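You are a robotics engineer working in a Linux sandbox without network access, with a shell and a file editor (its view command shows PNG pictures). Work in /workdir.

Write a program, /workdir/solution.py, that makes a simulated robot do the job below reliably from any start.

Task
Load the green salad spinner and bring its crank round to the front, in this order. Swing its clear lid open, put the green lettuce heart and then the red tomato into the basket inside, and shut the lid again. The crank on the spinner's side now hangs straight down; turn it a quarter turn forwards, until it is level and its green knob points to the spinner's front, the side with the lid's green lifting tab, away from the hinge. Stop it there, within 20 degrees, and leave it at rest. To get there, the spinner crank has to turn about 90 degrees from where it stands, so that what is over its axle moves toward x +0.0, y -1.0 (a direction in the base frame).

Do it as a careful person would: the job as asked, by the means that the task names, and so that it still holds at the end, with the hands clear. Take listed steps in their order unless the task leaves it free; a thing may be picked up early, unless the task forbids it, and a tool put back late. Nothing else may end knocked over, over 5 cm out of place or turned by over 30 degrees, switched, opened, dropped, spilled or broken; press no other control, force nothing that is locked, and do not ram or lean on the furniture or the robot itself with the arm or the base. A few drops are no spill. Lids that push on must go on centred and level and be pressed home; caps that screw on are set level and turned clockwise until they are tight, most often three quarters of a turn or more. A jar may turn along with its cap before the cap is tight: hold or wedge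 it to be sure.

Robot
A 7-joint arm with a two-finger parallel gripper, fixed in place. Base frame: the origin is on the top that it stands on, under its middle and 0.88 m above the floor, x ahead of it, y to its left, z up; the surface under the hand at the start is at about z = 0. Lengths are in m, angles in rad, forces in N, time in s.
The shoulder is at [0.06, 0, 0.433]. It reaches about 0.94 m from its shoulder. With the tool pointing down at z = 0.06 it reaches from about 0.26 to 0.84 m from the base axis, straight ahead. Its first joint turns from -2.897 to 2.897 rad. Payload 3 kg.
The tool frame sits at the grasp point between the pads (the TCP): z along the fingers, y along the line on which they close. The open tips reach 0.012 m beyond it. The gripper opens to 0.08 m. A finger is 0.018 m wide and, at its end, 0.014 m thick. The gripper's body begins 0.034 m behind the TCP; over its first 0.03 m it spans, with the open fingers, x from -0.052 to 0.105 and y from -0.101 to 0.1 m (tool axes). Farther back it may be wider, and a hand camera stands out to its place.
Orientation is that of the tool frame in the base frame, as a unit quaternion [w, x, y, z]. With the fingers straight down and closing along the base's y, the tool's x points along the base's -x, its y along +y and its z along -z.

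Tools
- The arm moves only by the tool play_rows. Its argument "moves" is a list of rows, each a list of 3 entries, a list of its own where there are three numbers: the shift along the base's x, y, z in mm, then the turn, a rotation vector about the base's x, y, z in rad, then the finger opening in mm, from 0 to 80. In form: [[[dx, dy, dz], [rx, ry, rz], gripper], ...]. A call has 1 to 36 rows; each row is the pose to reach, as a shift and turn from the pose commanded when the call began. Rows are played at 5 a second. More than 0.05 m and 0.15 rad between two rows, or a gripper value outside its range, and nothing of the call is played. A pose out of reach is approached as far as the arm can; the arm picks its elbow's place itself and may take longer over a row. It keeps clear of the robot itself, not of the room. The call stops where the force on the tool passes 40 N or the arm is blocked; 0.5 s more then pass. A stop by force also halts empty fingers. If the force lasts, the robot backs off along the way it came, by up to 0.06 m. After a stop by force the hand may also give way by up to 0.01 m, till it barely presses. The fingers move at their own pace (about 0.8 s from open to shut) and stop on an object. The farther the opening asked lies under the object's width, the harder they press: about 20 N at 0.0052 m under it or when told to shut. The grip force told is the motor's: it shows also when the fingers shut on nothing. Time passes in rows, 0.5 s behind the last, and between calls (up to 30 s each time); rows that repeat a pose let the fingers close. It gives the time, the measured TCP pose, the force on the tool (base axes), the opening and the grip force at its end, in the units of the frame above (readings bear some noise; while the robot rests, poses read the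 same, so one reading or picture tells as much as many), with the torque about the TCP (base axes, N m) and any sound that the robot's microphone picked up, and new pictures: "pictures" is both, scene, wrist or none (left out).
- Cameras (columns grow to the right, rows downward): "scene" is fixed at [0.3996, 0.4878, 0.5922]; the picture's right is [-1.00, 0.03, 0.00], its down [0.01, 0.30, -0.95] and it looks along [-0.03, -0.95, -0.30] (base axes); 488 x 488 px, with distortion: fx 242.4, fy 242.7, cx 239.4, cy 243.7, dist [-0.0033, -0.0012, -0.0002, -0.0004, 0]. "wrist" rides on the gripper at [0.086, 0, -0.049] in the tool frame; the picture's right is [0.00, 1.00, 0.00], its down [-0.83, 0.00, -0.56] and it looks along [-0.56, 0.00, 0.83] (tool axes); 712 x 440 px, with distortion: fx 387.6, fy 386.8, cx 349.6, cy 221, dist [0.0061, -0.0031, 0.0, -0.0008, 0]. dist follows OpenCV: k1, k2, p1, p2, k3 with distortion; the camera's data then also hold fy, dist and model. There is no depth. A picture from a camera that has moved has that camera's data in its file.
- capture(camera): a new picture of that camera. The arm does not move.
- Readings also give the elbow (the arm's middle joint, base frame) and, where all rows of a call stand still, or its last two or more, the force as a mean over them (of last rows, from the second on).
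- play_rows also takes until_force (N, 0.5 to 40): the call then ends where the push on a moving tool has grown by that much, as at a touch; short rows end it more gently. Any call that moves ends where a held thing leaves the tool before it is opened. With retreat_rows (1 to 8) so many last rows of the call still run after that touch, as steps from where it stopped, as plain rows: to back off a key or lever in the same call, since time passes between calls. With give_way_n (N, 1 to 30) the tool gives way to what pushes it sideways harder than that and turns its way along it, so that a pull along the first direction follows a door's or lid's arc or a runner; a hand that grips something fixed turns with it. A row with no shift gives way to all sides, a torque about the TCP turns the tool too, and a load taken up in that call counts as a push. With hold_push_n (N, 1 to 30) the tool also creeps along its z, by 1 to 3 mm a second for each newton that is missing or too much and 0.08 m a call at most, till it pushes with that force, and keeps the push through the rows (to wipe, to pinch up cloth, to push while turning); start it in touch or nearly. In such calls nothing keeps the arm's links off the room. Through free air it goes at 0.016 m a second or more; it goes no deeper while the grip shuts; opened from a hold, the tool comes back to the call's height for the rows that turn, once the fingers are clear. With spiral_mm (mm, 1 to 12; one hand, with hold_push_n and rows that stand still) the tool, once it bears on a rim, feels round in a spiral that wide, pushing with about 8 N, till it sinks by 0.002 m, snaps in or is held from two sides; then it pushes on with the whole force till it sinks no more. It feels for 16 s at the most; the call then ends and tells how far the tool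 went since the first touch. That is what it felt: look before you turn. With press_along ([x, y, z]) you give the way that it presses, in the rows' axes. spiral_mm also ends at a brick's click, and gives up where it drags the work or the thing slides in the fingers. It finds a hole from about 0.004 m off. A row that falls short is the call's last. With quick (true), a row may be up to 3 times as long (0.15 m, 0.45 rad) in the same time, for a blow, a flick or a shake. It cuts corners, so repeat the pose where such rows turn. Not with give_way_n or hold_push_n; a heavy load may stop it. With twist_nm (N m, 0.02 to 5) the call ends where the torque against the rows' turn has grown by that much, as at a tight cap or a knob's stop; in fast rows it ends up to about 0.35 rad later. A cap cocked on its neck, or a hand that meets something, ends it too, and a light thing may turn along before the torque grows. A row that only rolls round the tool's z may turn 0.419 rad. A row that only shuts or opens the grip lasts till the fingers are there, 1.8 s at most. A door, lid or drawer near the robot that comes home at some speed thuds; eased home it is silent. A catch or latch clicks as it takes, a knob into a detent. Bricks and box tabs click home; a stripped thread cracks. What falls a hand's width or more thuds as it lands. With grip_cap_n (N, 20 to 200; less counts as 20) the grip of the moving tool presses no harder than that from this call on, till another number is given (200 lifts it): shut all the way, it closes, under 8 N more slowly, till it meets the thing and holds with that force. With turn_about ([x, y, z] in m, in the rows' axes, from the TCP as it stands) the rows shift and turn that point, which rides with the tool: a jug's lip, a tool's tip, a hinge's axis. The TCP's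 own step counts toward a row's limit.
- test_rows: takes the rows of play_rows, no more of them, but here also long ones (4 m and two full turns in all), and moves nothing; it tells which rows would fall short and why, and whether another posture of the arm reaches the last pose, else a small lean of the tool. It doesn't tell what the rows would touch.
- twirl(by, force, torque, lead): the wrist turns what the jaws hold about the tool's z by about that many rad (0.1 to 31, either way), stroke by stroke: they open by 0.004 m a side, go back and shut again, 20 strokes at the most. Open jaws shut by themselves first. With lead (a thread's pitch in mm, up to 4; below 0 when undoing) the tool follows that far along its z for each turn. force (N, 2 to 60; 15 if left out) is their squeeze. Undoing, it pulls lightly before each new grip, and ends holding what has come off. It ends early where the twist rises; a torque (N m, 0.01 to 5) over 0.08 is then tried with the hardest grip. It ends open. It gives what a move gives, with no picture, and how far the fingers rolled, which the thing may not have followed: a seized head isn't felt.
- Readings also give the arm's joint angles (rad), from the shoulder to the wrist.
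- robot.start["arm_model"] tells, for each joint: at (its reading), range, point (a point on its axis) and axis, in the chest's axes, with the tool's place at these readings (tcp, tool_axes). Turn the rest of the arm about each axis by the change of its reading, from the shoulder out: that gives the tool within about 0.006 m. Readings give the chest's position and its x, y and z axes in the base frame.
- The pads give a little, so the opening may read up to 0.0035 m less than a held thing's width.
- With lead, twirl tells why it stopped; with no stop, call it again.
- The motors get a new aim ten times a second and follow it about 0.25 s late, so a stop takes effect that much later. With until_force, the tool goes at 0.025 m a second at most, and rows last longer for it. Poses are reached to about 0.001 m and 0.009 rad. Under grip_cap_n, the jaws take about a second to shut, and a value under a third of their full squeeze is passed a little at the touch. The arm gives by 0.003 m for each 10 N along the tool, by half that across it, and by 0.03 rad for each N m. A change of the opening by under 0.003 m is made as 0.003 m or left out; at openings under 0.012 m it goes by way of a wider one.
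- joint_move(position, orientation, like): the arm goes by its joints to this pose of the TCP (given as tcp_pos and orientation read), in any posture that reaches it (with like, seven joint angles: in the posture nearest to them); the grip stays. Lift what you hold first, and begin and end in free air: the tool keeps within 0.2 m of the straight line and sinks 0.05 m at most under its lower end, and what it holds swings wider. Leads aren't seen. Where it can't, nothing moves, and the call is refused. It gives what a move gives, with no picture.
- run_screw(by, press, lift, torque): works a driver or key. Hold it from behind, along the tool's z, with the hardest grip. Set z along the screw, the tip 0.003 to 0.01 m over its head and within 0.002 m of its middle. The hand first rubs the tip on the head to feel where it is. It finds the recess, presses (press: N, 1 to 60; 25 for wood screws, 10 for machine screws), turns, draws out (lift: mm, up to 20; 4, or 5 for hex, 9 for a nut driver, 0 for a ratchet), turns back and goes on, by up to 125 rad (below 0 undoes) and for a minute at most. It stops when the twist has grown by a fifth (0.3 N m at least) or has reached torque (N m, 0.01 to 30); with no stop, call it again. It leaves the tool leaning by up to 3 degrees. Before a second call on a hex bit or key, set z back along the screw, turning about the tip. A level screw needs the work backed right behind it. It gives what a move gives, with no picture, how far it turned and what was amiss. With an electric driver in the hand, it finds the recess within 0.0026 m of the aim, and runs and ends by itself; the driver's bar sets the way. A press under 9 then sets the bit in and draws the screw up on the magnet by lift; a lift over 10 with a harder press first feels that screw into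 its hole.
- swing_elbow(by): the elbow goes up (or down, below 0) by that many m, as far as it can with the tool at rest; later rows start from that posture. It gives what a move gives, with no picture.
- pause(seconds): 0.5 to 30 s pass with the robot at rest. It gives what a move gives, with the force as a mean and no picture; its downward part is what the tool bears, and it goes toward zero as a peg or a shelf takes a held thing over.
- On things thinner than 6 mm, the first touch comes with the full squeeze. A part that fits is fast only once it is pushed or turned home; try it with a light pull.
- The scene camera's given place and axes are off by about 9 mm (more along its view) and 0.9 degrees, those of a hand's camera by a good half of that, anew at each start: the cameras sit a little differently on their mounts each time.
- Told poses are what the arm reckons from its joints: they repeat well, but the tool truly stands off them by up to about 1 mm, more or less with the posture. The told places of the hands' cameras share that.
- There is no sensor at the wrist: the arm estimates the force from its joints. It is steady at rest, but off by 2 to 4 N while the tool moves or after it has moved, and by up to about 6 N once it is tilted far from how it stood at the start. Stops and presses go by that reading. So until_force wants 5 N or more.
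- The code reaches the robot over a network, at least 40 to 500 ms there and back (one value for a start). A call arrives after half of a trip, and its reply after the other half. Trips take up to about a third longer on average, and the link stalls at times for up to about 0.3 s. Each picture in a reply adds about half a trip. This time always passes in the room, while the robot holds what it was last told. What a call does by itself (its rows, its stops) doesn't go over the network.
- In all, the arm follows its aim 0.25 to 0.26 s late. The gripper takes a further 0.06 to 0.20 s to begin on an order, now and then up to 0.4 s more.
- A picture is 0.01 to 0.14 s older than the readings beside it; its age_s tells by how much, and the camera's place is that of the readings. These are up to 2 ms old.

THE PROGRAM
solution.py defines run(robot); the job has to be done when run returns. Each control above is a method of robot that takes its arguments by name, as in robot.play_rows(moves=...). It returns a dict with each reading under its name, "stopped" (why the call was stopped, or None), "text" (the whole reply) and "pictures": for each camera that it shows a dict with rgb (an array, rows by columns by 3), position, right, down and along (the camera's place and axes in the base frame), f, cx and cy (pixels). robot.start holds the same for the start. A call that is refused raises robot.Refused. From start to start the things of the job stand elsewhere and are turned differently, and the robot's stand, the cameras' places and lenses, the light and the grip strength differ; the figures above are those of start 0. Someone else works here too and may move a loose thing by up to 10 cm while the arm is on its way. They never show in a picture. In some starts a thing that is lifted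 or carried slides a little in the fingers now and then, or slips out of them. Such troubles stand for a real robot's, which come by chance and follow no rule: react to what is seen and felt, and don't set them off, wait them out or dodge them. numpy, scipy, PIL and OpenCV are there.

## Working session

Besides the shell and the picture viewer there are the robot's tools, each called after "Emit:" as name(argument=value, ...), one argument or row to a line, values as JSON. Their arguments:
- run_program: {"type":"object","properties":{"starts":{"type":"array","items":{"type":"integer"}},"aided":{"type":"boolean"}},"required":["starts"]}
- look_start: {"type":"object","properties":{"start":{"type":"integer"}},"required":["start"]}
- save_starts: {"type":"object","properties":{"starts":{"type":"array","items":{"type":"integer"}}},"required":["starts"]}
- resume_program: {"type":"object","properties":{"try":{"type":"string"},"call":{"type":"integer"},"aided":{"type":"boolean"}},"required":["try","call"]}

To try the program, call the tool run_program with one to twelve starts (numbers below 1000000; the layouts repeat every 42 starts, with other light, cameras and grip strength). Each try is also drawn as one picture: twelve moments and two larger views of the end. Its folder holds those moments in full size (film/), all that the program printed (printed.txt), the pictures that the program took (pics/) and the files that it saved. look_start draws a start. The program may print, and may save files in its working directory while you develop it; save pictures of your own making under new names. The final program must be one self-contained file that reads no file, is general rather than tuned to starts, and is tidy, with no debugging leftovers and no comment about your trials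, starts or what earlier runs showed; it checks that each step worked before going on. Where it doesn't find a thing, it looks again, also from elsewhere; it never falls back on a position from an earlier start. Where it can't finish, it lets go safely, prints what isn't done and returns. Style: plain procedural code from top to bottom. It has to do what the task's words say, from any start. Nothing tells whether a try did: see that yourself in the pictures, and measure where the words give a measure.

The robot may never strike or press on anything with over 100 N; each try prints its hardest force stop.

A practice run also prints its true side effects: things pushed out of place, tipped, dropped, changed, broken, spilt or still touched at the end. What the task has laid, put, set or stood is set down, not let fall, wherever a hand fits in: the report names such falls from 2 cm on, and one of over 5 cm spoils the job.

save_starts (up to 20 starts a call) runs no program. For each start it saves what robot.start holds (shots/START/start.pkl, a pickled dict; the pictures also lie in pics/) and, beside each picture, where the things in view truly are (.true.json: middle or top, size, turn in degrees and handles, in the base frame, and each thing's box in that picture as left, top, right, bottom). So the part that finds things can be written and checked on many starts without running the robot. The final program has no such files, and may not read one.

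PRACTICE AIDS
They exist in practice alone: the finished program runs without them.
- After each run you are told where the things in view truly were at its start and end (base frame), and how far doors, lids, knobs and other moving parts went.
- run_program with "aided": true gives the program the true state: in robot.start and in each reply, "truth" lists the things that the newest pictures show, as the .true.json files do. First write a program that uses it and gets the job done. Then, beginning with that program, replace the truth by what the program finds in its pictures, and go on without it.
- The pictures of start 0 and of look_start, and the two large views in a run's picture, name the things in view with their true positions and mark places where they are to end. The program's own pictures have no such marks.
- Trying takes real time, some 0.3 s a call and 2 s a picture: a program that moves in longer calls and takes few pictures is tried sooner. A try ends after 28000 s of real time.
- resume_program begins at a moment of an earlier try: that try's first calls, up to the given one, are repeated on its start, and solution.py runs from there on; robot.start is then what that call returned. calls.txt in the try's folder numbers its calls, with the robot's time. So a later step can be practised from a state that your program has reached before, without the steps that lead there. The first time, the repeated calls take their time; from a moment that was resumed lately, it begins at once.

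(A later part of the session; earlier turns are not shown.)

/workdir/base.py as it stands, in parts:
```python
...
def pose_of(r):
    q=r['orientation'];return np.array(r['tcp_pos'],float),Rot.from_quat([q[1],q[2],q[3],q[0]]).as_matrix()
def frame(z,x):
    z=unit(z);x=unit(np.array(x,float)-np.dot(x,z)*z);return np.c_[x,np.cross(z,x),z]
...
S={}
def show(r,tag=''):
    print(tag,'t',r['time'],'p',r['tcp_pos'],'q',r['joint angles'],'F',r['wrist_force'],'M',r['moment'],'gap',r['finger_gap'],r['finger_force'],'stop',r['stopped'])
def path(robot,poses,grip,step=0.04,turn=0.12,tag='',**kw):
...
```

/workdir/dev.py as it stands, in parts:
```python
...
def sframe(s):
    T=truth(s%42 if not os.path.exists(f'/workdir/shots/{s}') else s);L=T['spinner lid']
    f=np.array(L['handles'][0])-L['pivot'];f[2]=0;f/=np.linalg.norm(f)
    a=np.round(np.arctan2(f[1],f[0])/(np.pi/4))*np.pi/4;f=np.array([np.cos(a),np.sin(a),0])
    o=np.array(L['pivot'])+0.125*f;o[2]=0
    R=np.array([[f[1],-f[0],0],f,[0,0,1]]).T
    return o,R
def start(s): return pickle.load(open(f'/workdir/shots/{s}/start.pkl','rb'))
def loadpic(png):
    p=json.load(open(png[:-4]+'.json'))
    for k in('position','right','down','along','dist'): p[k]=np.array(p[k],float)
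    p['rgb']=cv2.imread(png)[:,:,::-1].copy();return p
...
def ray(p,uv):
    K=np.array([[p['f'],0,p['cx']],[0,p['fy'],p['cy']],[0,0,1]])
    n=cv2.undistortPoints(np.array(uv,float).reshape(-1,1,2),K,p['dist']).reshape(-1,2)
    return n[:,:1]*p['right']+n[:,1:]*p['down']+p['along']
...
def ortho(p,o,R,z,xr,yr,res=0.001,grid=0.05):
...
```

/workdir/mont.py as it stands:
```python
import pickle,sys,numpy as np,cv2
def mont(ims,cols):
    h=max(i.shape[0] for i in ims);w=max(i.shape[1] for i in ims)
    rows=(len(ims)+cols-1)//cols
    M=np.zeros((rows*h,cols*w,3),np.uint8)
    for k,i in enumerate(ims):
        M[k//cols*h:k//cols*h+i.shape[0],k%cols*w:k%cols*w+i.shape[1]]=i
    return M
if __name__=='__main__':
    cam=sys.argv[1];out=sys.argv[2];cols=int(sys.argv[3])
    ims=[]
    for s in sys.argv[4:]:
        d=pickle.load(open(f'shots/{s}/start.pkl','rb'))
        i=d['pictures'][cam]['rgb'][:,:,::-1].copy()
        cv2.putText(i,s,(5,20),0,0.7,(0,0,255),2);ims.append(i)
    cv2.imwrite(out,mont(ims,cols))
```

View /workdir/my/a.png

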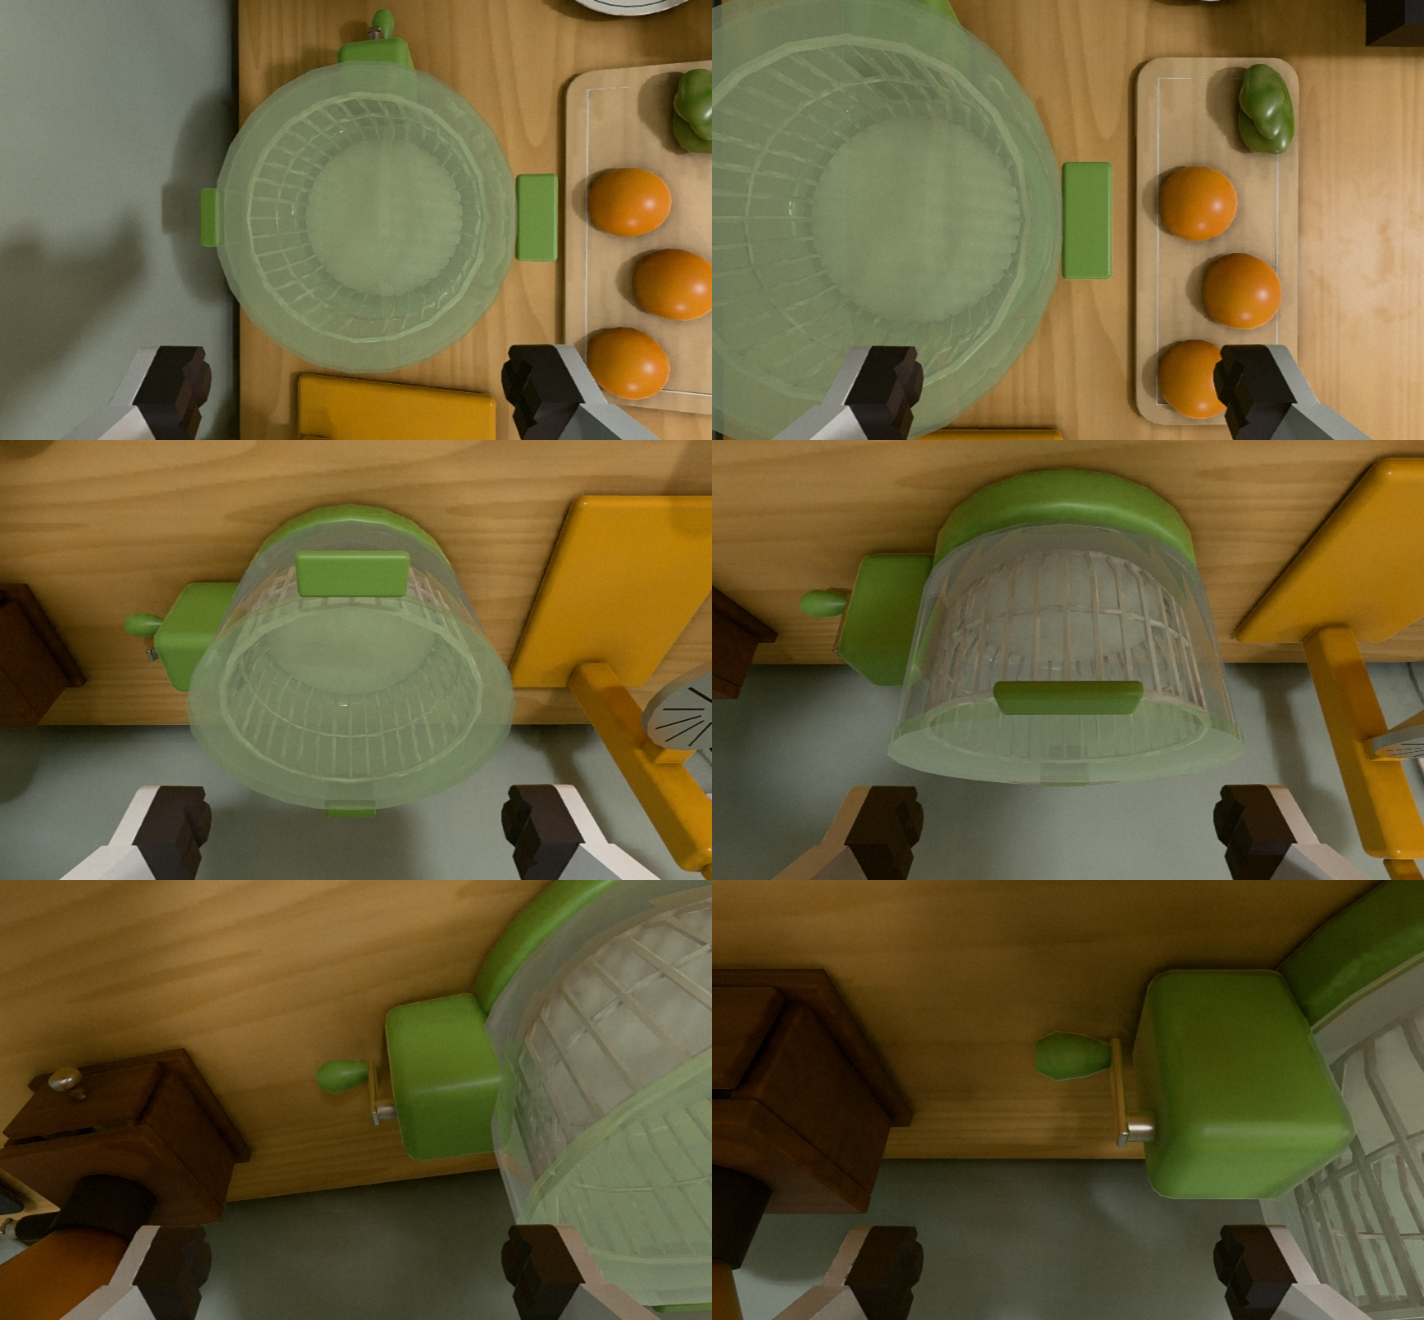

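```bash
cd /workdir; cat base.py > solution.py; cat >> solution.py <<'E'
import json
def run(robot):
    S['cmd']=pose_of(robot.start);p,R=S['cmd']
    T={}
    def note(r):
        t=r['truth']
        for x in (t['things'] if isinstance(t,dict) else t):
            x=dict(x);x.pop('box',None);T[x['name']+str(x.get('centre',x.get('top')))]=x
    r=path(robot,[(p+[0.0,0.05,0],R),((0.15,-0.35,0.5),R),((0.25,-0.33,0.42),R)],80,pictures='both');note(r)
    for P,a,g in [((0.25,-0.40,0.30),0,80),((0.25,-0.40,0.30),-1.0,60),((0.25,-0.40,0.30),-2.0,40),((0.25,-0.40,0.30),-3.0,20),((0.05,-0.42,0.28),-3.0,0),((0.05,-0.42,0.28),-1.57,80),((0.05,-0.42,0.28),0,80),((0.3,-0.25,0.28),0,80),((0.45,-0.2,0.28),0,80),((0.45,-0.2,0.28),-1.57,80)]:
        r=path(robot,[(P,Rot.from_rotvec([0,0,a]).as_matrix()@R)],g,pictures='both');note(r)
    json.dump(T,open('things.json','w'))
    print(robot.test_rows(moves=[[[0,0,50],[0,0,0],80],[[0,0,900],[0,0,0],80]]))
    print([a for a in dir(robot) if not a.startswith('_')])
E
```

```text
(no output)
```

Emit:
run_program(
  starts=[0],
  aided=true,
)

```text
start 0: the program ran to its end; ended at 29 s after 12 calls; force stops 0; side effects: none; picture: runs/005_start0/film.png
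truly, at the start (base frame, m): spinner lid middle [0.28, -0.477, 0.168], turned to -0.0 degrees (shut 0.0, open 100.0); lettuce heart middle [0.183, -0.18, 0.024], turned -175.0 degrees; tomato middle [0.544, -0.093, 0.024], turned 118.0 degrees; spinner crank middle [0.08, -0.48, 0.042], turned to 90.0 degrees (shut 0.0, open 360.0); vanilla bottle middle [-0.113, -0.516, 0.735], turned 175.0 degrees; pumpkin can middle [-0.007, -0.535, 0.735], turned -175.0 degrees; sprinkles jar middle [-0.197, -0.516, 0.73], turned -180.0 degrees; pumpkin can middle [0.109, -0.534, 0.735], turned -176.0 degrees; cocoa can middle [0.23, -0.535, 0.74], turned -179.0 degrees; pumpkin middle [-0.064, -0.545, 1.033], turned -177.0 degrees; baking powder can middle [0.339, -0.529, 0.725], turned 177.0 degrees
truly, at the end (base frame, m): spinner lid middle [0.28, -0.477, 0.168], turned to -0.0 degrees (shut 0.0, open 100.0); lettuce heart middle [0.183, -0.18, 0.024], turned -175.0 degrees; spinner basket inside top [0.28, -0.48, 0.049], turned 90.0 degrees; tomato middle [0.544, -0.093, 0.024], turned 118.0 degrees; spinner crank middle [0.08, -0.48, 0.042], turned to 90.0 degrees (shut 0.0, open 360.0); orange half middle [0.425, -0.238, 0.024], turned 180.0 degrees; juice glass middle [0.56, -0.185, 0.043], turned 180.0 degrees; orange half middle [0.345, -0.198, 0.024], turned 180.0 degrees; juice glass middle [0.58, -0.28, 0.043], turned 180.0 degrees; chopping board middle [0.3, -0.218, 0.004], turned 180.0 degrees; orange half middle [0.265, -0.238, 0.024], turned 180.0 degrees; citrus press lever middle [0.56, -0.508, 0.367], turned to -74.9 degrees (shut -75.0, open 6.0); batter jug middle [0.702, -0.203, 0.055], turned 160.0 degrees; spinner basket middle [0.28, -0.48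, 0.085], turned to 450.0 degrees (shut 0.0, open 360.0); lever citrus press middle [0.56, -0.475, 0.118], turned 180.0 degrees; salad spinner middle [0.254, -0.49, 0.085], turned 180.0 degrees
truly, parts that move: spinner lid turns from 0 (shut) to 100 (open) degrees: -0 at the start, -0 to -0 on the way, -0 at the end; spinner crank turns from 0 (shut) to 360 (open) degrees: 90 at the start, 90 to 90 on the way, 90 at the end; citrus press lever turns from -75 (shut) to 6 (open) degrees: -74.9 at the start, -74.9 to -74.9 on the way, -74.9 at the end; spinner basket turns from 0 (shut) to 360 (open) degrees: 450 at the start, 450 to 450 on the way, 450 at the end; coffee mill drawer slides from 0 (shut) to 85 (open) mm: 0 at the start, 0 to 0 on the way, 0 at the end; coffee mill crank turns from 0 (shut) to 360 (open) degrees: 0.7 at the start, 0.7 to 0.7 on the way, 0.7 at the end
nner lid', 'centre': [0.28, -0.477, 0.168], 'handles': [[0.28, -0.346, 0.166]], 'moves': 'turns', 'axis': [1.0, 0.0, 0.0], 'pivot': [0.28, -0.605, 0.165], 'now': -0.0, 'shut_open': [0.0, 100.0]}, {'name': 'lettuce heart', 'centre': [0.183, -0.18, 0.024], 'size': [0.081, 0.05, 0.034], 'yaw': -175.0, 'tilt': 8, 'foot_top_z': [0.001, 0.047]}, {'name': 'spinner basket inside', 'top': [0.28, -0.48, 0.049], 'size': [0.13, 0.13], 'yaw': 90.0}, {'name': 'tomato', 'centre': [0.544, -0.093, 0.024], 'size': [0.06, 0.06, 0.05], 'yaw': 118.0, 'tilt': 6, 'foot_top_z': [-0.006, 0.053]}, {'name': 'spinner crank', 'centre': [0.08, -0.48, 0.042], 'handles': [[0.07, -0.48, 0.032]], 'moves': 'turns', 'axis': [1.0, 0.0, 0.0], 'pivot': [0.11, -0.48, 0.074], 'now': 90.0, 'shut_open': [0.0, 360.0]}, {'name': 'orange half', 'centre': [0.425, -0.238, 0.024], 'size': [0.069, 0.07, 0.032], 'yaw': 180.0, 'tilt': 0,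 'foot_top_z': [0.008, 0.04]}, {'name': 'juice glass', 'centre': [0.56, -0.185, 0.043], 'size': [0.068, 0.065, 0.085], 'yaw': 180.0, 'tilt': 0, 'foot_top_z': [0.0, 0.085]}, {'name': 'orange half', 'centre': [0.345, -0.198, 0.024], 'size': [0.069, 0.07, 0.032], 'yaw': 180.0, 'tilt': 0, 'foot_top_z': [0.008, 0.04]}, {'name': 'juice glass', 'centre': [0.58, -0.28, 0.043], 'size': [0.068, 0.065, 0.085], 'yaw': 180.0, 'tilt': 0, 'foot_top_z': [0.0, 0.085]}, {'name': 'chopping board', 'centre': [0.3, -0.218, 0.004], 'size': [0.34, 0.15, 0.008], 'yaw': 180.0, 'tilt': 0, 'foot_top_z': [0.0, 0.008]}, {'name': 'orange half', 'centre': [0.265, -0.238, 0.024], 'size': [0.069, 0.07, 0.032], 'yaw': 180.0, 'tilt': 0, 'foot_top_z': [0.008, 0.04]}, {'name': 'citrus press lever', 'centre': [0.56, -0.508, 0.367], 'handles': [[0.56, -0.508, 0.499]], 'moves': 'turns', 'axis': [-1.0, 0.0, 0.0], 'pivot': [0.56, -0.56, 0.243], 'now': -74.9, 'shut_open': [-75.0, 6.0]}, {'name': 'batter jug', 'centre': [0.702, -0.203, 0.055], 'size': [0.131, 0.092, 0.11], 'yaw': 160.0, 'tilt': 0, 'foot_top_z': [0.0, 0.11]}, {'name': 'spinner basket', 'centre': [0.28, -0.48, 0.085], 'moves': 'turns', 'axis': [0.0, 0.0, -1.0], 'pivot': [0.28, -0.48, 0.049], 'now': 450.0, 'shut_open': [0.0, 360.0]}, {'name': 'lever citrus press', 'centre': [0.56, -0.475, 0.118], 'size': [0.17, 0.23, 0.235], 'yaw': 180.0, 'tilt': 0, 'foot_top_z': [0.0, 0.235]}, {'name': 'salad spinner', 'centre': [0.254, -0.49, 0.085], 'size': [0.288, 0.25, 0.17], 'yaw': 180.0, 'tilt': 0, 'foot_top_z': [0.0, 0.17]}], 'pictures': {}}
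['Refused', 'start']
```

```bash
cd /workdir; python3 - <<'E'
import json
T=json.load(open('runs/005_start0/things.json'))
for k,v in T.items():
    print(v['name'],v.get('centre'),v.get('size'),v.get('foot_top_z'),v.get('handles',''))
E
grep -v err runs/005_start0/printed.txt | cut -c1-700
```

```text
spinner lid [0.28, -0.477, 0.168] None None [[0.28, -0.346, 0.166]]
lettuce heart [0.183, -0.18, 0.024] [0.081, 0.05, 0.034] [0.001, 0.047] 
spinner basket inside None [0.13, 0.13] None 
tomato [0.544, -0.093, 0.024] [0.06, 0.06, 0.05] [-0.006, 0.053] 
spinner crank [0.08, -0.48, 0.042] None None [[0.07, -0.48, 0.032]]
citrus press lever [0.56, -0.508, 0.367] None None [[0.56, -0.508, 0.499]]
spinner basket [0.28, -0.48, 0.085] None None 
baking powder can [0.339, -0.529, 0.725] [0.066, 0.066, 0.09] [0.68, 0.77] 
cocoa can [0.23, -0.535, 0.74] [0.08, 0.08, 0.12] [0.68, 0.8] 
pumpkin can [0.109, -0.534, 0.735] [0.074, 0.074, 0.11] [0.68, 0.79] 
orange half [0.265, -0.238, 0.024] [0.069, 0.07, 0.032] [0.008, 0.04] 
salad spinner [0.254, -0.49, 0.085] [0.288, 0.25, 0.17] [0.0, 0.17] 
orange half [0.345, -0.198, 0.024] [0.069, 0.07, 0.032] [0.008, 0.04] 
chopping board [0.3, -0.218, 0.004] [0.34, 0.15, 0.008] [0.0, 0.008] 
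orange half [0.425, -0.238, 0.024] [0.069, 0.07, 0.032] [0.008, 0.04] 
lever citrus press [0.56, -0.475, 0.118] [0.17, 0.23, 0.235] [0.0, 0.235] 
side plate [0.0, -0.23, 0.011] [0.17, 0.17, 0.023] [0.0, 0.023] 
juice glass [0.58, -0.28, 0.043] [0.068, 0.065, 0.085] [0.0, 0.085] 
hand coffee mill [-0.12, -0.52, 0.095] [0.14, 0.14, 0.19] [0.0, 0.191] 
coffee mill drawer [-0.12, -0.491, 0.035] None None [[-0.12, -0.431, 0.042]]
coffee mill crank [-0.219, -0.562, 0.104] None None [[-0.23, -0.575, 0.104]]
bean cup [-0.16, -0.25, 0.03] [0.08, 0.076, 0.061] [0.0, 0.061] 
juice glass [0.56, -0.185, 0.043] [0.068, 0.065, 0.085] [0.0, 0.085] 
batter jug [0.702, -0.203, 0.055] [0.131, 0.092, 0.11] [0.0, 0.11] 
 t 3.4 p [0.2506, -0.3301, 0.4202] q [-1.539, -0.56, 0.461, 2.594, 0.271, 1.077, -1.269] F [-0.9, -0.8, 1.7] M [-0.02, -0.11, 0.01] gap 0.0799 0.2 stop None
 t 4.9 p [0.2503, -0.3994, 0.3004] q [-1.655, -0.117, 0.536, 2.566, 0.094, 0.681, -1.192] F [0.3, -1.2, 1.9] M [0.18, 0.15, 0.01] gap 0.0799 0.1 stop None
 t 7.4 p [0.2496, -0.3997, 0.2998] q [-1.77, -0.124, 0.653, 2.567, 0.12, 0.677, -0.211] F [0.0, 1.1, 0.8] M [-0.25, 0.01, -0.04] gap 0.0601 0.2 stop None
 t 10.0 p [0.2505, -0.4002, 0.2998] q [-1.806, -0.124, 0.691, 2.564, 0.124, 0.679, 0.791] F [-0.5, -0.1, -1.0] M [0.04, -0.12, -0.11] gap 0.04 0.0 stop None
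 t 12.5 p [0.2503, -0.3998, 0.2999] q [-1.925, -0.141, 0.812, 2.564, 0.164, 0.681, 1.754] F [0.5, 1.0, -2.1] M [-0.16, 0.09, -0.02] gap 0.02 0.1 stop None
 t 14.5 p [0.0498, -0.42, 0.2803] q [-2.101, -0.131, 0.52, 2.649, 0.12, 0.609, 1.318] F [1.1, 1.0, 0.4] M [0.01, 0.14, -0.08] gap 0.0 15.8 stop None
 t 17.6 p [0.0498, -0.4202, 0.2799] q [-1.99, -0.12, 0.405, 2.648, 0.087, 0.611, -0.093] F [1.6, -0.2, -0.1] M [0.1, 0.14, 0.02] gap 0.0798 0.1 stop None
 t 21.1 p [0.0499, -0.4202, 0.2802] q [-1.901, -0.119, 0.314, 2.649, 0.068, 0.607, -1.644] F [-0.4, -0.8, -0.1] M [-0.03, -0.03, -0.13] gap 0.0798 0.1 stop None
 t 23.6 p [0.3004, -0.2498, 0.2798] q [-1.415, -0.41, 0.702, 2.861, 0.442, 0.648, -1.112] F [0.0, -1.0, -0.8] M [0.06, -0.02, -0.07] gap 0.0798 0.1 stop None
 t 25.3 p [0.4509, -0.2, 0.2801] q [-1.511, -0.124, 1.058, 2.588, 0.19, 0.623, -0.606] F [1.0, 0.4, 0.4] M [-0.2, 0.1, 0.05] gap 0.0798 0.0 stop None
 t 28.9 p [0.4503, -0.1997, 0.2799] q [-1.778, -0.255, 1.349, 2.581, 0.412, 0.656, 0.806] F [-0.3, -0.1, -0.3] M [0.08, -0.04, -0.03] gap 0.0798 0.1 stop None
{'stopped': None, 'text': 'would fall short: row 2 (row 2: the arm is stretched; short by 0.327 m and 0.0 rad; no clear posture reaches the last pose from here)', 'would fall short': 'row 2 (row 2: the arm is stretched; short by 0.327 m and 0.0 rad; no clear posture reaches the last pose from here)', 'truth': [{'name': 'spinner lid', 'centre': [0.28, -0.477, 0.168], 'handles': [[0.28, -0.346, 0.166]], 'moves': 'turns', 'axis': [1.0, 0.0, 0.0], 'pivot': [0.28, -0.605, 0.165], 'now': -0.0, 'shut_open': [0.0, 100.0]}, {'name': 'lettuce heart', 'centre': [0.183, -0.18, 0.024], 'size': [0.081, 0.05, 0.034], 'yaw': -175.0, 'tilt': 8, 'foot_top_z': [0.001, 0.047]}, {'name': 'spinner basket inside',
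['Refused', 'start']
```

```bash
cd /workdir; python3 - <<'E'
from dev import *
ims=[cv2.imread(f'runs/005_start0/pics/{k:03d}_wrist.png') for k in (2,3,4,6,7,8)]
cv2.imwrite('my/a.png',mont(ims,2))
ims=[cv2.resize(cv2.imread(f'runs/005_start0/pics/{k:03d}_scene.png')[y:y+160,x:x+160],None,fx=3,fy=3,interpolation=cv2.INTER_CUBIC) for k,x,y in ((2,180,110),(3,180,110),(5,180,110),(9,170,110),(10,130,110),(11,130,110))]
cv2.imwrite('my/b.png',mont(ims,3))
E
```

```text
(no output)
```

View /workdir/my/a.png

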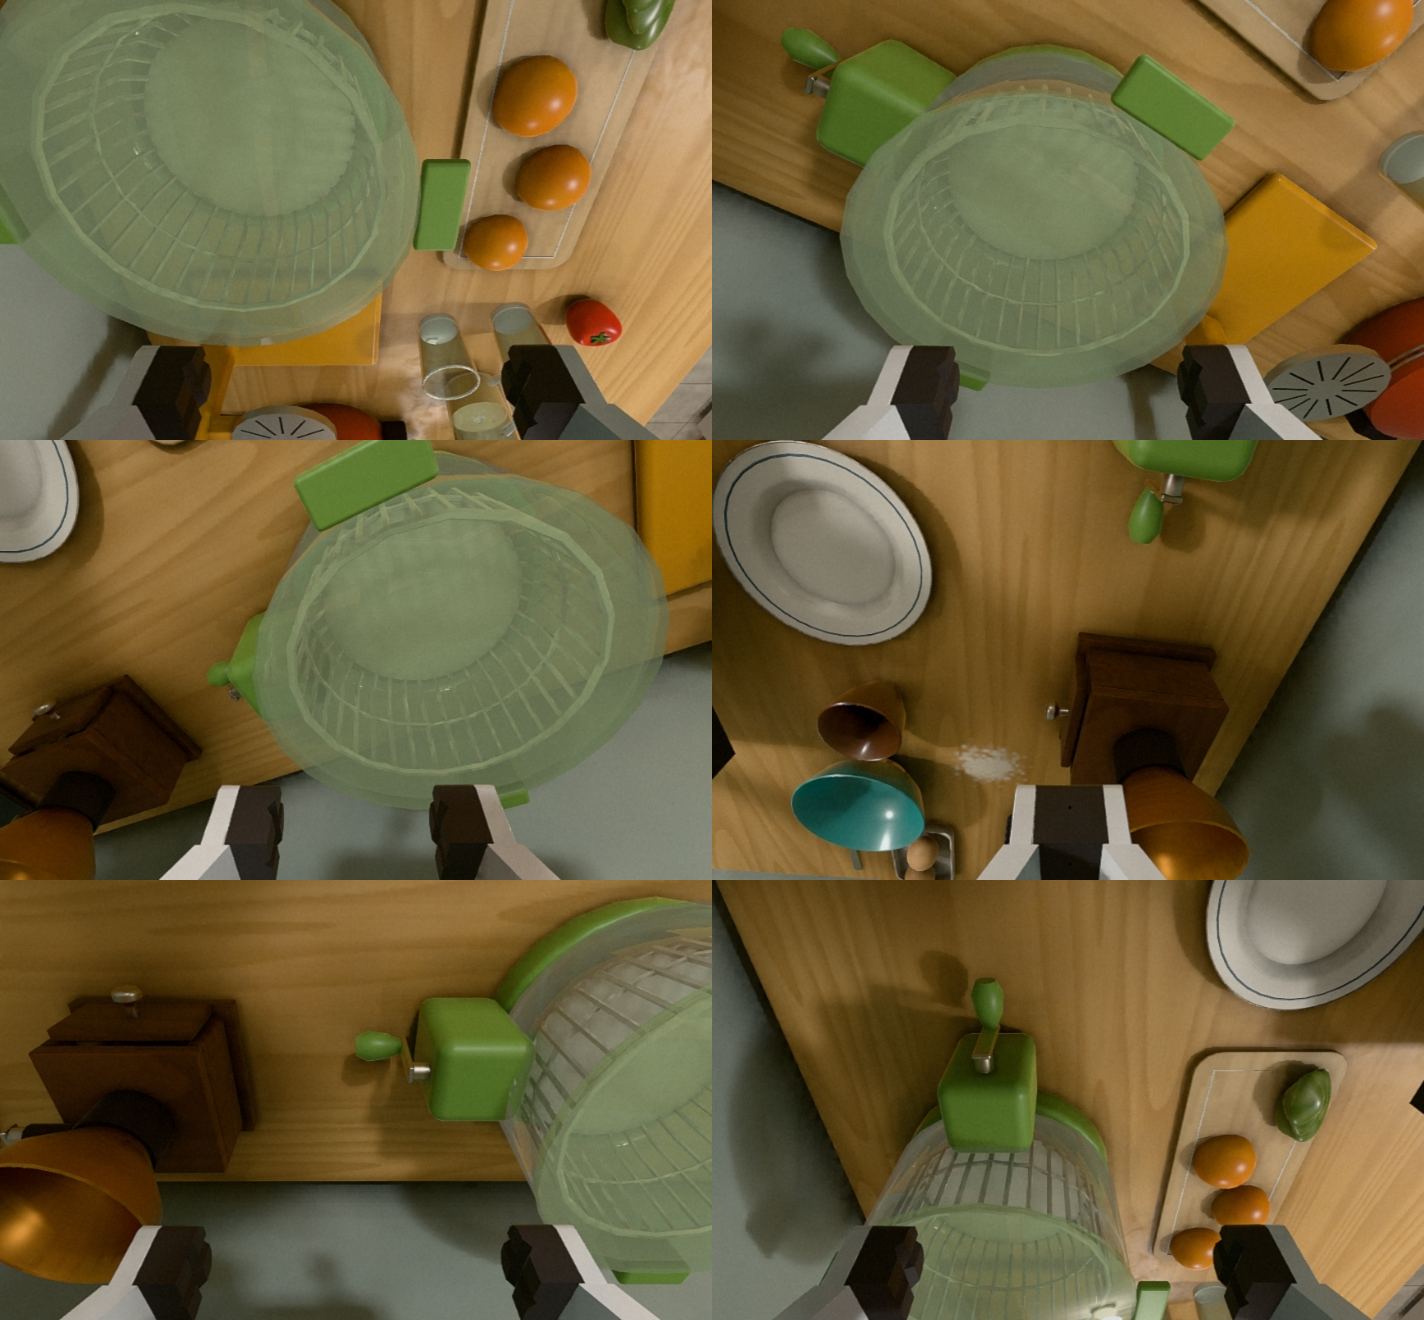

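View /workdir/my/b.png

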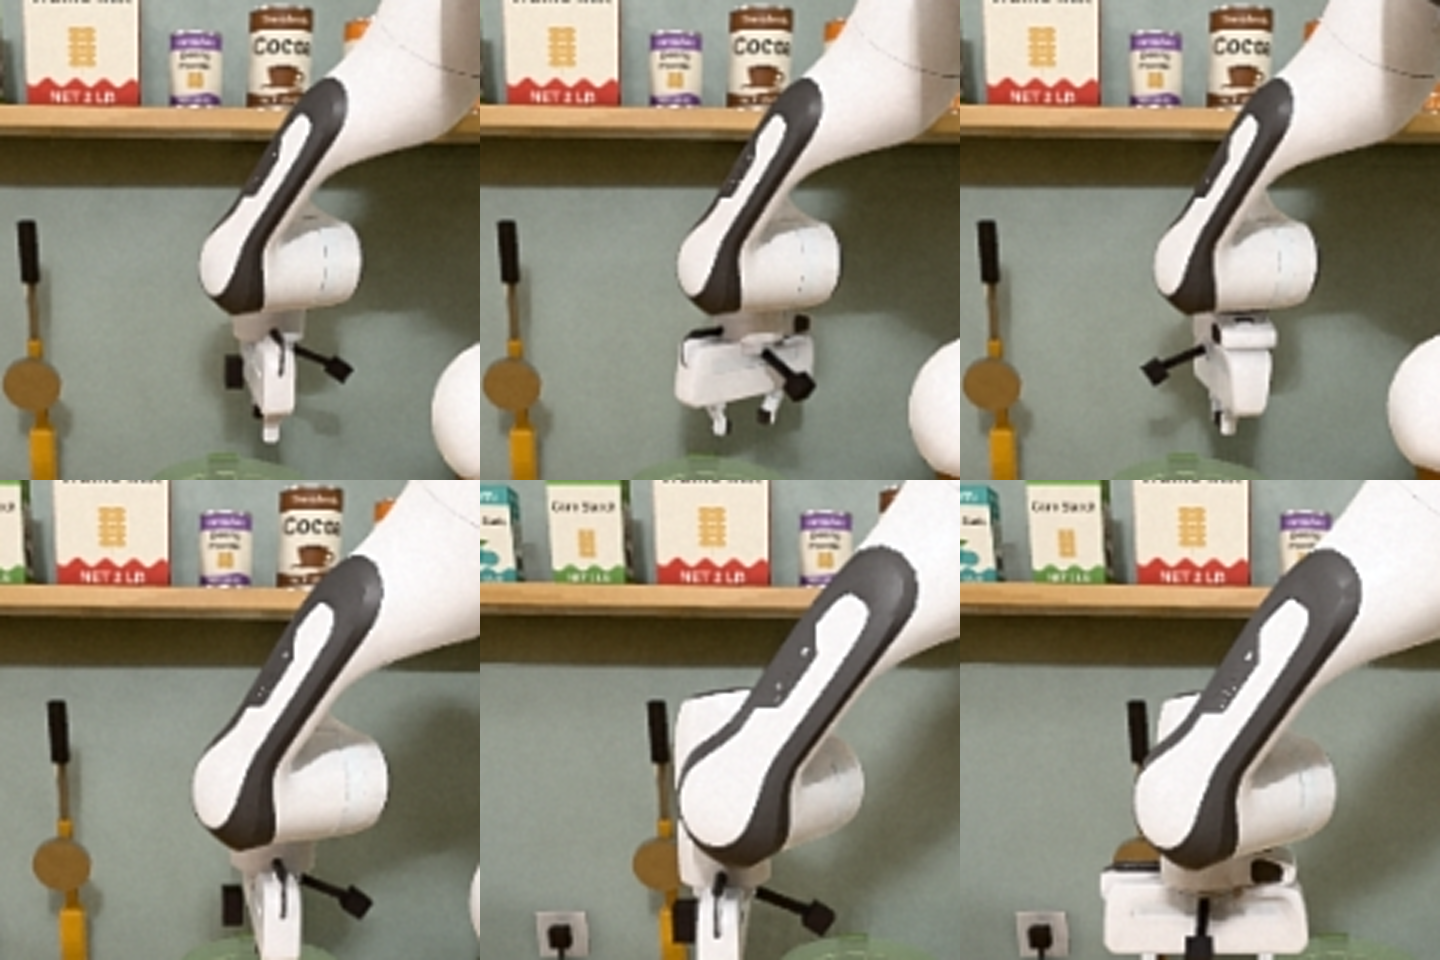

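```bash
cd /workdir; cat > calib.py <<'E'
from dev import *
from scipy.optimize import least_squares
def corr(p,x):
    C=np.c_[p['right'],p['down'],p['along']];q=dict(p)
    q['position']=p['position']+C@x[:3];C=C@Rot.from_rotvec(x[3:6]).as_matrix()
    q['right'],q['down'],q['along']=C.T
    if len(x)>6:q['f']=p['f']*(1+x[6]);q['fy']=p['fy']*(1+x[6])
    return q
def handeye(P,nf=7):
    sift=cv2.SIFT_create(3000,contrastThreshold=0.01);F=[]
    for p in P:
        g=cv2.cvtColor(p['rgb'],cv2.COLOR_RGB2GRAY);m=np.full(g.shape,255,np.uint8);m[320:]=0
        F.append(sift.detectAndCompute(cv2.createCLAHE(2,(4,4)).apply(g),m))
    M=[]
    for i in range(len(P)):
        for j in range(i):
            if np.linalg.norm(P[i]['position']-P[j]['position'])<0.03:continue
            ms=[a for a,b in cv2.BFMatcher().knnMatch(F[i][1],F[j][1],k=2) if a.distance<0.7*b.distance]
            if len(ms)>5:M.append((i,j,np.array([F[i][0][a.queryIdx].pt for a in ms]),np.array([F[j][0][a.trainIdx].pt for a in ms])))
    def res(x):
        Q=[corr(p,x) for p in P];o=[]
        for i,j,a,b in M:
            da=ray(Q[i],a);db=ray(Q[j],b);t=Q[j]['position']-Q[i]['position']
            na=np.cross(t,db);nb=np.cross(t,da)
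            o.append(387*np.sum(da*na,1)/np.sqrt(np.sum(na**2,1)+np.sum(nb**2,1)))
        return np.concatenate(o)
    x=np.zeros(nf)
    for fs in (5,2,0.6): x=least_squares(res,x,loss='cauchy',f_scale=fs,x_scale=0.005).x
    r=res(x);print(len(r),np.mean(abs(r)<1),np.median(abs(r)),(x*1000).round(1))
    return x
if __name__=='__main__':
    P=[loadpic(f) for f in sorted(glob.glob('runs/00[45]_start0/pics/*_wrist.png'))]
    handeye(P,7);x=handeye(P,6);np.save('my/he0.npy',x)
E
python3 calib.py
```

```text
5244 0.2522883295194508 33.39447963704457 [-2.9 -1.2 -5.8 -9.8  4.8  0.7  2.5]
5244 0.2562929061784897 33.269283404104 [-2.7 -1.2 -5.1 -9.9  4.4  0.6]
```

```bash
cd /workdir; python3 - <<'E'
from calib import *
x=np.load('my/he0.npy')
o,R=sframe(0);print(o)
g=lambda r,k:corr(loadpic(f'runs/00{r}_start0/pics/{k:03d}_wrist.png'),x)
ims=[ortho(g(4,2),o,R,0.168,(-0.16,0.16),(-0.16,0.16),0.0004,0.02),ortho(g(4,3),o,R,0.168,(-0.16,0.16),(-0.16,0.16),0.0004,0.02),
ortho(g(4,4),o,R,0.168,(-0.16,0.16),(-0.16,0.16),0.0004,0.02),ortho(g(5,3),o,R,0.168,(-0.16,0.16),(-0.16,0.16),0.0004,0.02)]
cv2.imwrite('my/a.png',mont(ims,2))
E
```

```text
[ 0.28 -0.48  0.  ]
```

View /workdir/my/a.png

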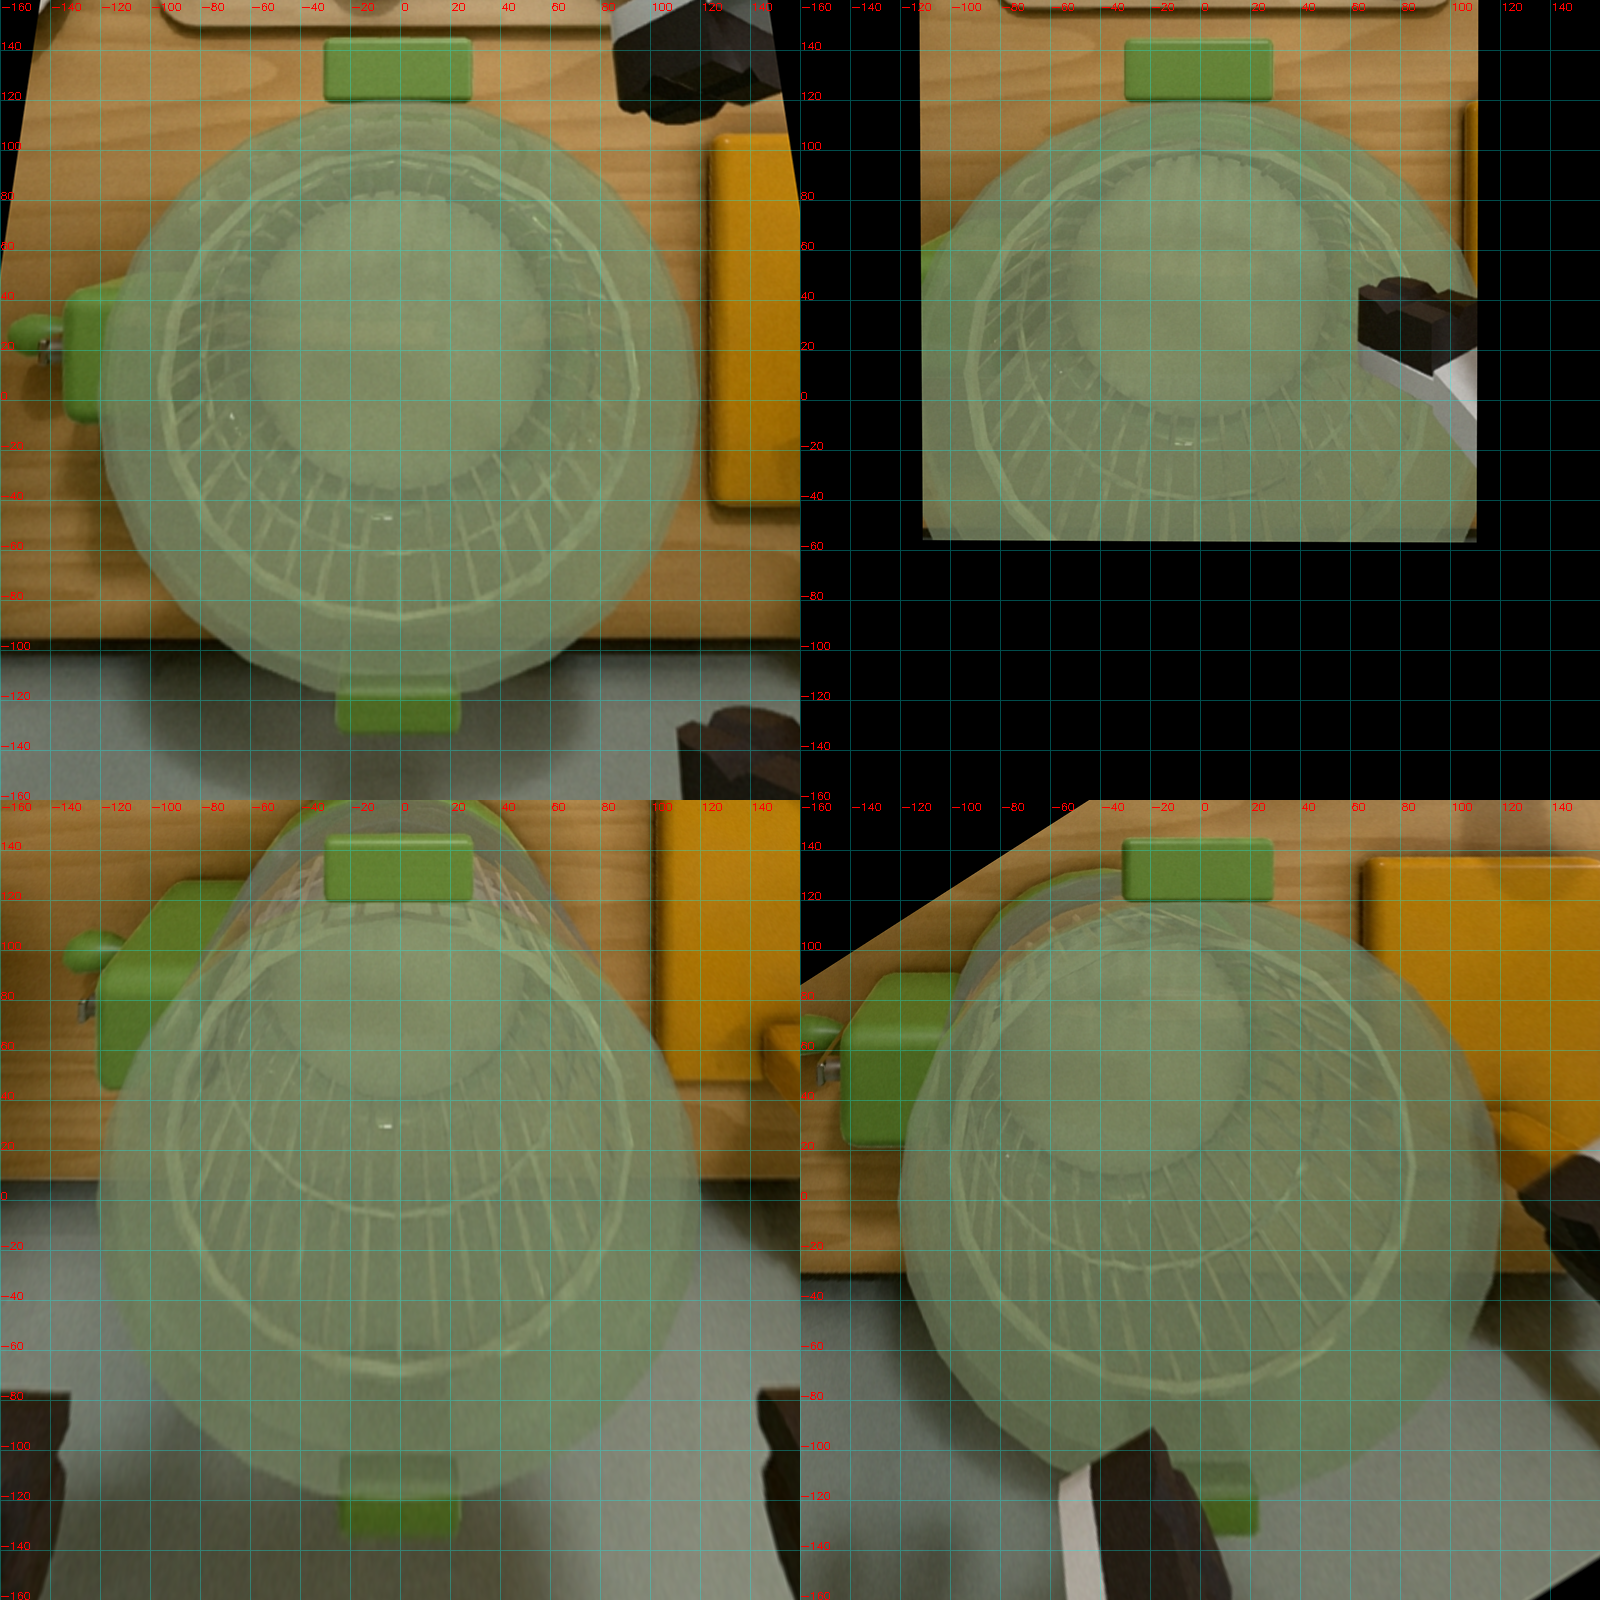

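```bash
cd /workdir
cat > kin.py <<'E'
import numpy as np,pickle
from scipy.spatial.transform import Rotation as Rot
M=pickle.load(open('/workdir/shots/0/start.pkl','rb'))['arm_model']
AT=np.array(M['at']);RNG=np.array(M['range']);PT=np.array(M['point'])+[0,0,0.433];AX=np.array(M['axis']);AX/=np.linalg.norm(AX,axis=1)[:,None]
TCP=np.array(M['tcp'])+[0,0,0.433];TR=Rot.from_matrix(np.array(M['tool_axes']).T).as_matrix()
def fk(q):
    R=np.eye(3);t=np.zeros(3);pts=[];axs=[]
    for i in range(7):
        pts.append(R@PT[i]+t);axs.append(R@AX[i])
        r=Rot.from_rotvec(AX[i]*(q[i]-AT[i])).as_matrix()
        t=t+R@(PT[i]-r@PT[i]);R=R@r
    return R@TCP+t,R@TR,np.array(pts),np.array(axs)
def jac(q):
    p,R,pts,axs=fk(q);return p,R,np.r_[np.cross(axs,p-pts).T,axs.T]
def track(q,p1,R1,W=np.ones(7),n=40):
    p0,R0,_,_=fk(q);w=Rot.from_matrix(R1@R0.T).as_rotvec();q=np.array(q,float)
    for k in range(1,n+1):
        pt=p0+(p1-p0)*k/n;Rt=Rot.from_rotvec(w*k/n).as_matrix()@R0
        for _ in range(2):
            p,R,J=jac(q);e=np.r_[pt-p,Rot.from_matrix(Rt@R.T).as_rotvec()]
            q+=W*np.linalg.pinv(J*W)@e if False else W*(np.linalg.pinv(J*W)@e)
    return q
E
python3 - <<'E'
from kin import *
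import re
np.set_printoptions(precision=3,suppress=True)
for run in('004','005'):
    Q=[np.array(eval(m)) for m in re.findall(r' q (\[.*?\])',open(f'runs/{run}_start0/printed.txt').read())]
    for a,b in zip(Q,Q[1:]):
        p,R,_,_=fk(b);print(p,b,track(a,p,R)-b)
E
```

```text
[ 0.325 -0.424  0.365] [-1.871  0.166  1.094  2.162 -0.757  1.318 -0.323] [ 0.08  -0.023 -0.087  0.003  0.021 -0.016 -0.014]
[ 0.324 -0.36   0.27 ] [-1.799  0.374  1.051  2.234 -0.716  1.335 -0.305] [-0.006  0.004  0.007 -0.    -0.004  0.003  0.003]
[ 0.28  -0.342  0.312] [-1.848 -0.419  0.937  2.721  0.463  0.632  0.262] [-0.013 -0.007  0.014 -0.001  0.014  0.004 -0.01 ]
[ 0.279 -0.298  0.221] [-2.389 -0.374  1.813  3.004  0.4   -0.246  0.665] [ 0. -0. -0.  0. -0.  0.  0.]
[ 0.279 -0.283  0.403] [-1.574 -1.724  1.66   3.035  1.522  0.641  0.171] [ 0.061  0.578 -0.321  0.107 -0.833 -0.558  0.502]
[ 0.1   -0.391  0.217] [-2.833 -1.075  1.663  2.707  1.539  0.942 -0.609] [ 0.025 -0.27  -0.011  0.001  0.11   0.247  0.005]
[ 0.07  -0.428  0.148] [-2.857 -1.724  1.925  2.674  2.25   1.297 -0.89 ] [-0.208  0.519  0.012 -0.057 -0.151 -0.425 -0.27 ]
[ 0.071 -0.426  0.148] [-2.854 -1.721  1.925  2.677  2.248  1.297 -0.888] [ 0.    -0.001  0.     0.     0.     0.     0.   ]
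[ 0.074 -0.428  0.147] [-2.852 -1.733  1.923  2.67   2.244  1.311 -0.939] [ 0.001 -0.003  0.     0.     0.001  0.002  0.002]
[ 0.256 -0.245  0.212] [-2.075 -1.326  1.635  2.806  1.36   1.262 -0.208] [ 0.013 -0.206  0.013 -0.007  0.089  0.188 -0.027]
[ 0.25  -0.399  0.301] [-1.655 -0.117  0.536  2.566  0.094  0.681 -1.192] [-0.009 -0.001  0.01  -0.     0.002  0.    -0.001]
[ 0.25 -0.4   0.3 ] [-1.77  -0.124  0.653  2.567  0.12   0.677 -0.211] [ 0.037  0.003 -0.038  0.    -0.009 -0.001  0.007]
[ 0.251 -0.4    0.299] [-1.806 -0.124  0.691  2.564  0.124  0.679  0.791] [-0.054 -0.006  0.055 -0.     0.014  0.001 -0.01 ]
[ 0.251 -0.4    0.3  ] [-1.925 -0.141  0.812  2.564  0.164  0.681  1.754] [ 0.028  0.004 -0.029  0.    -0.009 -0.001  0.006]
[ 0.05  -0.42   0.281] [-2.101 -0.131  0.52   2.649  0.12   0.609  1.318] [-0.015 -0.001  0.016 -0.     0.004  0.    -0.003]
[ 0.05  -0.42   0.279] [-1.99  -0.12   0.405  2.648  0.087  0.611 -0.093] [ 0.007  0.    -0.007  0.    -0.002 -0.     0.001]
[ 0.05  -0.42   0.281] [-1.901 -0.119  0.314  2.649  0.068  0.607 -1.644] [ 0.031  0.001 -0.032  0.    -0.007 -0.     0.005]
[ 0.301 -0.25   0.28 ] [-1.415 -0.41   0.702  2.861  0.442  0.648 -1.112] [-0.012 -0.004  0.013 -0.001  0.01   0.003 -0.007]
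[ 0.451 -0.2    0.28 ] [-1.511 -0.124  1.058  2.588  0.19   0.623 -0.606] [ 0.002  0.    -0.002  0.    -0.001 -0.     0.001]
[ 0.45  -0.199  0.28 ] [-1.778 -0.255  1.349  2.581  0.412  0.656  0.806] [ 0.026  0.023 -0.029  0.003 -0.037 -0.009  0.026]
```

```bash
cd /workdir; cat base.py > solution.py; cat >> solution.py <<'E'
def quat(R):
    q=Rot.from_matrix(R).as_quat();return [q[3],q[0],q[1],q[2]]
def run(robot):
    S['cmd']=pose_of(robot.start);p,R=S['cmd']
    r=path(robot,[(p+[0.0,0.05,0],R),((0.15,-0.35,0.5),R),((0.25,-0.33,0.42),R)],80)
    P=[0.39,0.22,0.50]
    for a in (-1.57,0,1.57,3.14,3.9):
        Rr=Rot.from_rotvec([0,0,a]).as_matrix()@R
        try:
            r=robot.joint_move(position=P,orientation=quat(Rr),like=[0.55,-0.5,0,2.2,0,1.4,0.55-a]);show(r)
            if a==0:print(r['text'])
        except robot.Refused as e: print('refused',e)
        robot.capture(camera='scene')
    for g in(50,0):
        Rr=Rot.from_rotvec([0,0,1.57]).as_matrix()@R
        r=robot.joint_move(position=P,orientation=quat(Rr),like=[0.55,-0.5,0,2.2,0,1.4,-1]);S['cmd']=pose_of(r)
        robot.play_rows(moves=[[[0,0,0],[0,0,0],g]],pictures='both')
    Rr=frame([0,1,0.3],[0,0,1])
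    r=robot.joint_move(position=[0.39,0.28,0.55],orientation=quat(Rr));show(r)
    robot.play_rows(moves=[[[0,0,0],[0,0,0],80]],pictures='both')
    for P in([0.28,-0.55,0.5],[0.28,-0.48,0.1]):
        print(robot.test_rows(moves=[[((np.array(P)-r['tcp_pos'])*1000).tolist(),Rot.from_matrix(R@Rr.T).as_rotvec().tolist(),80]])['text'])
    try:
        r=robot.joint_move(position=[0.28,-0.55,0.55],orientation=quat(R));show(r)
    except robot.Refused as e: print('refused',e)
E
```

```text
(no output)
```

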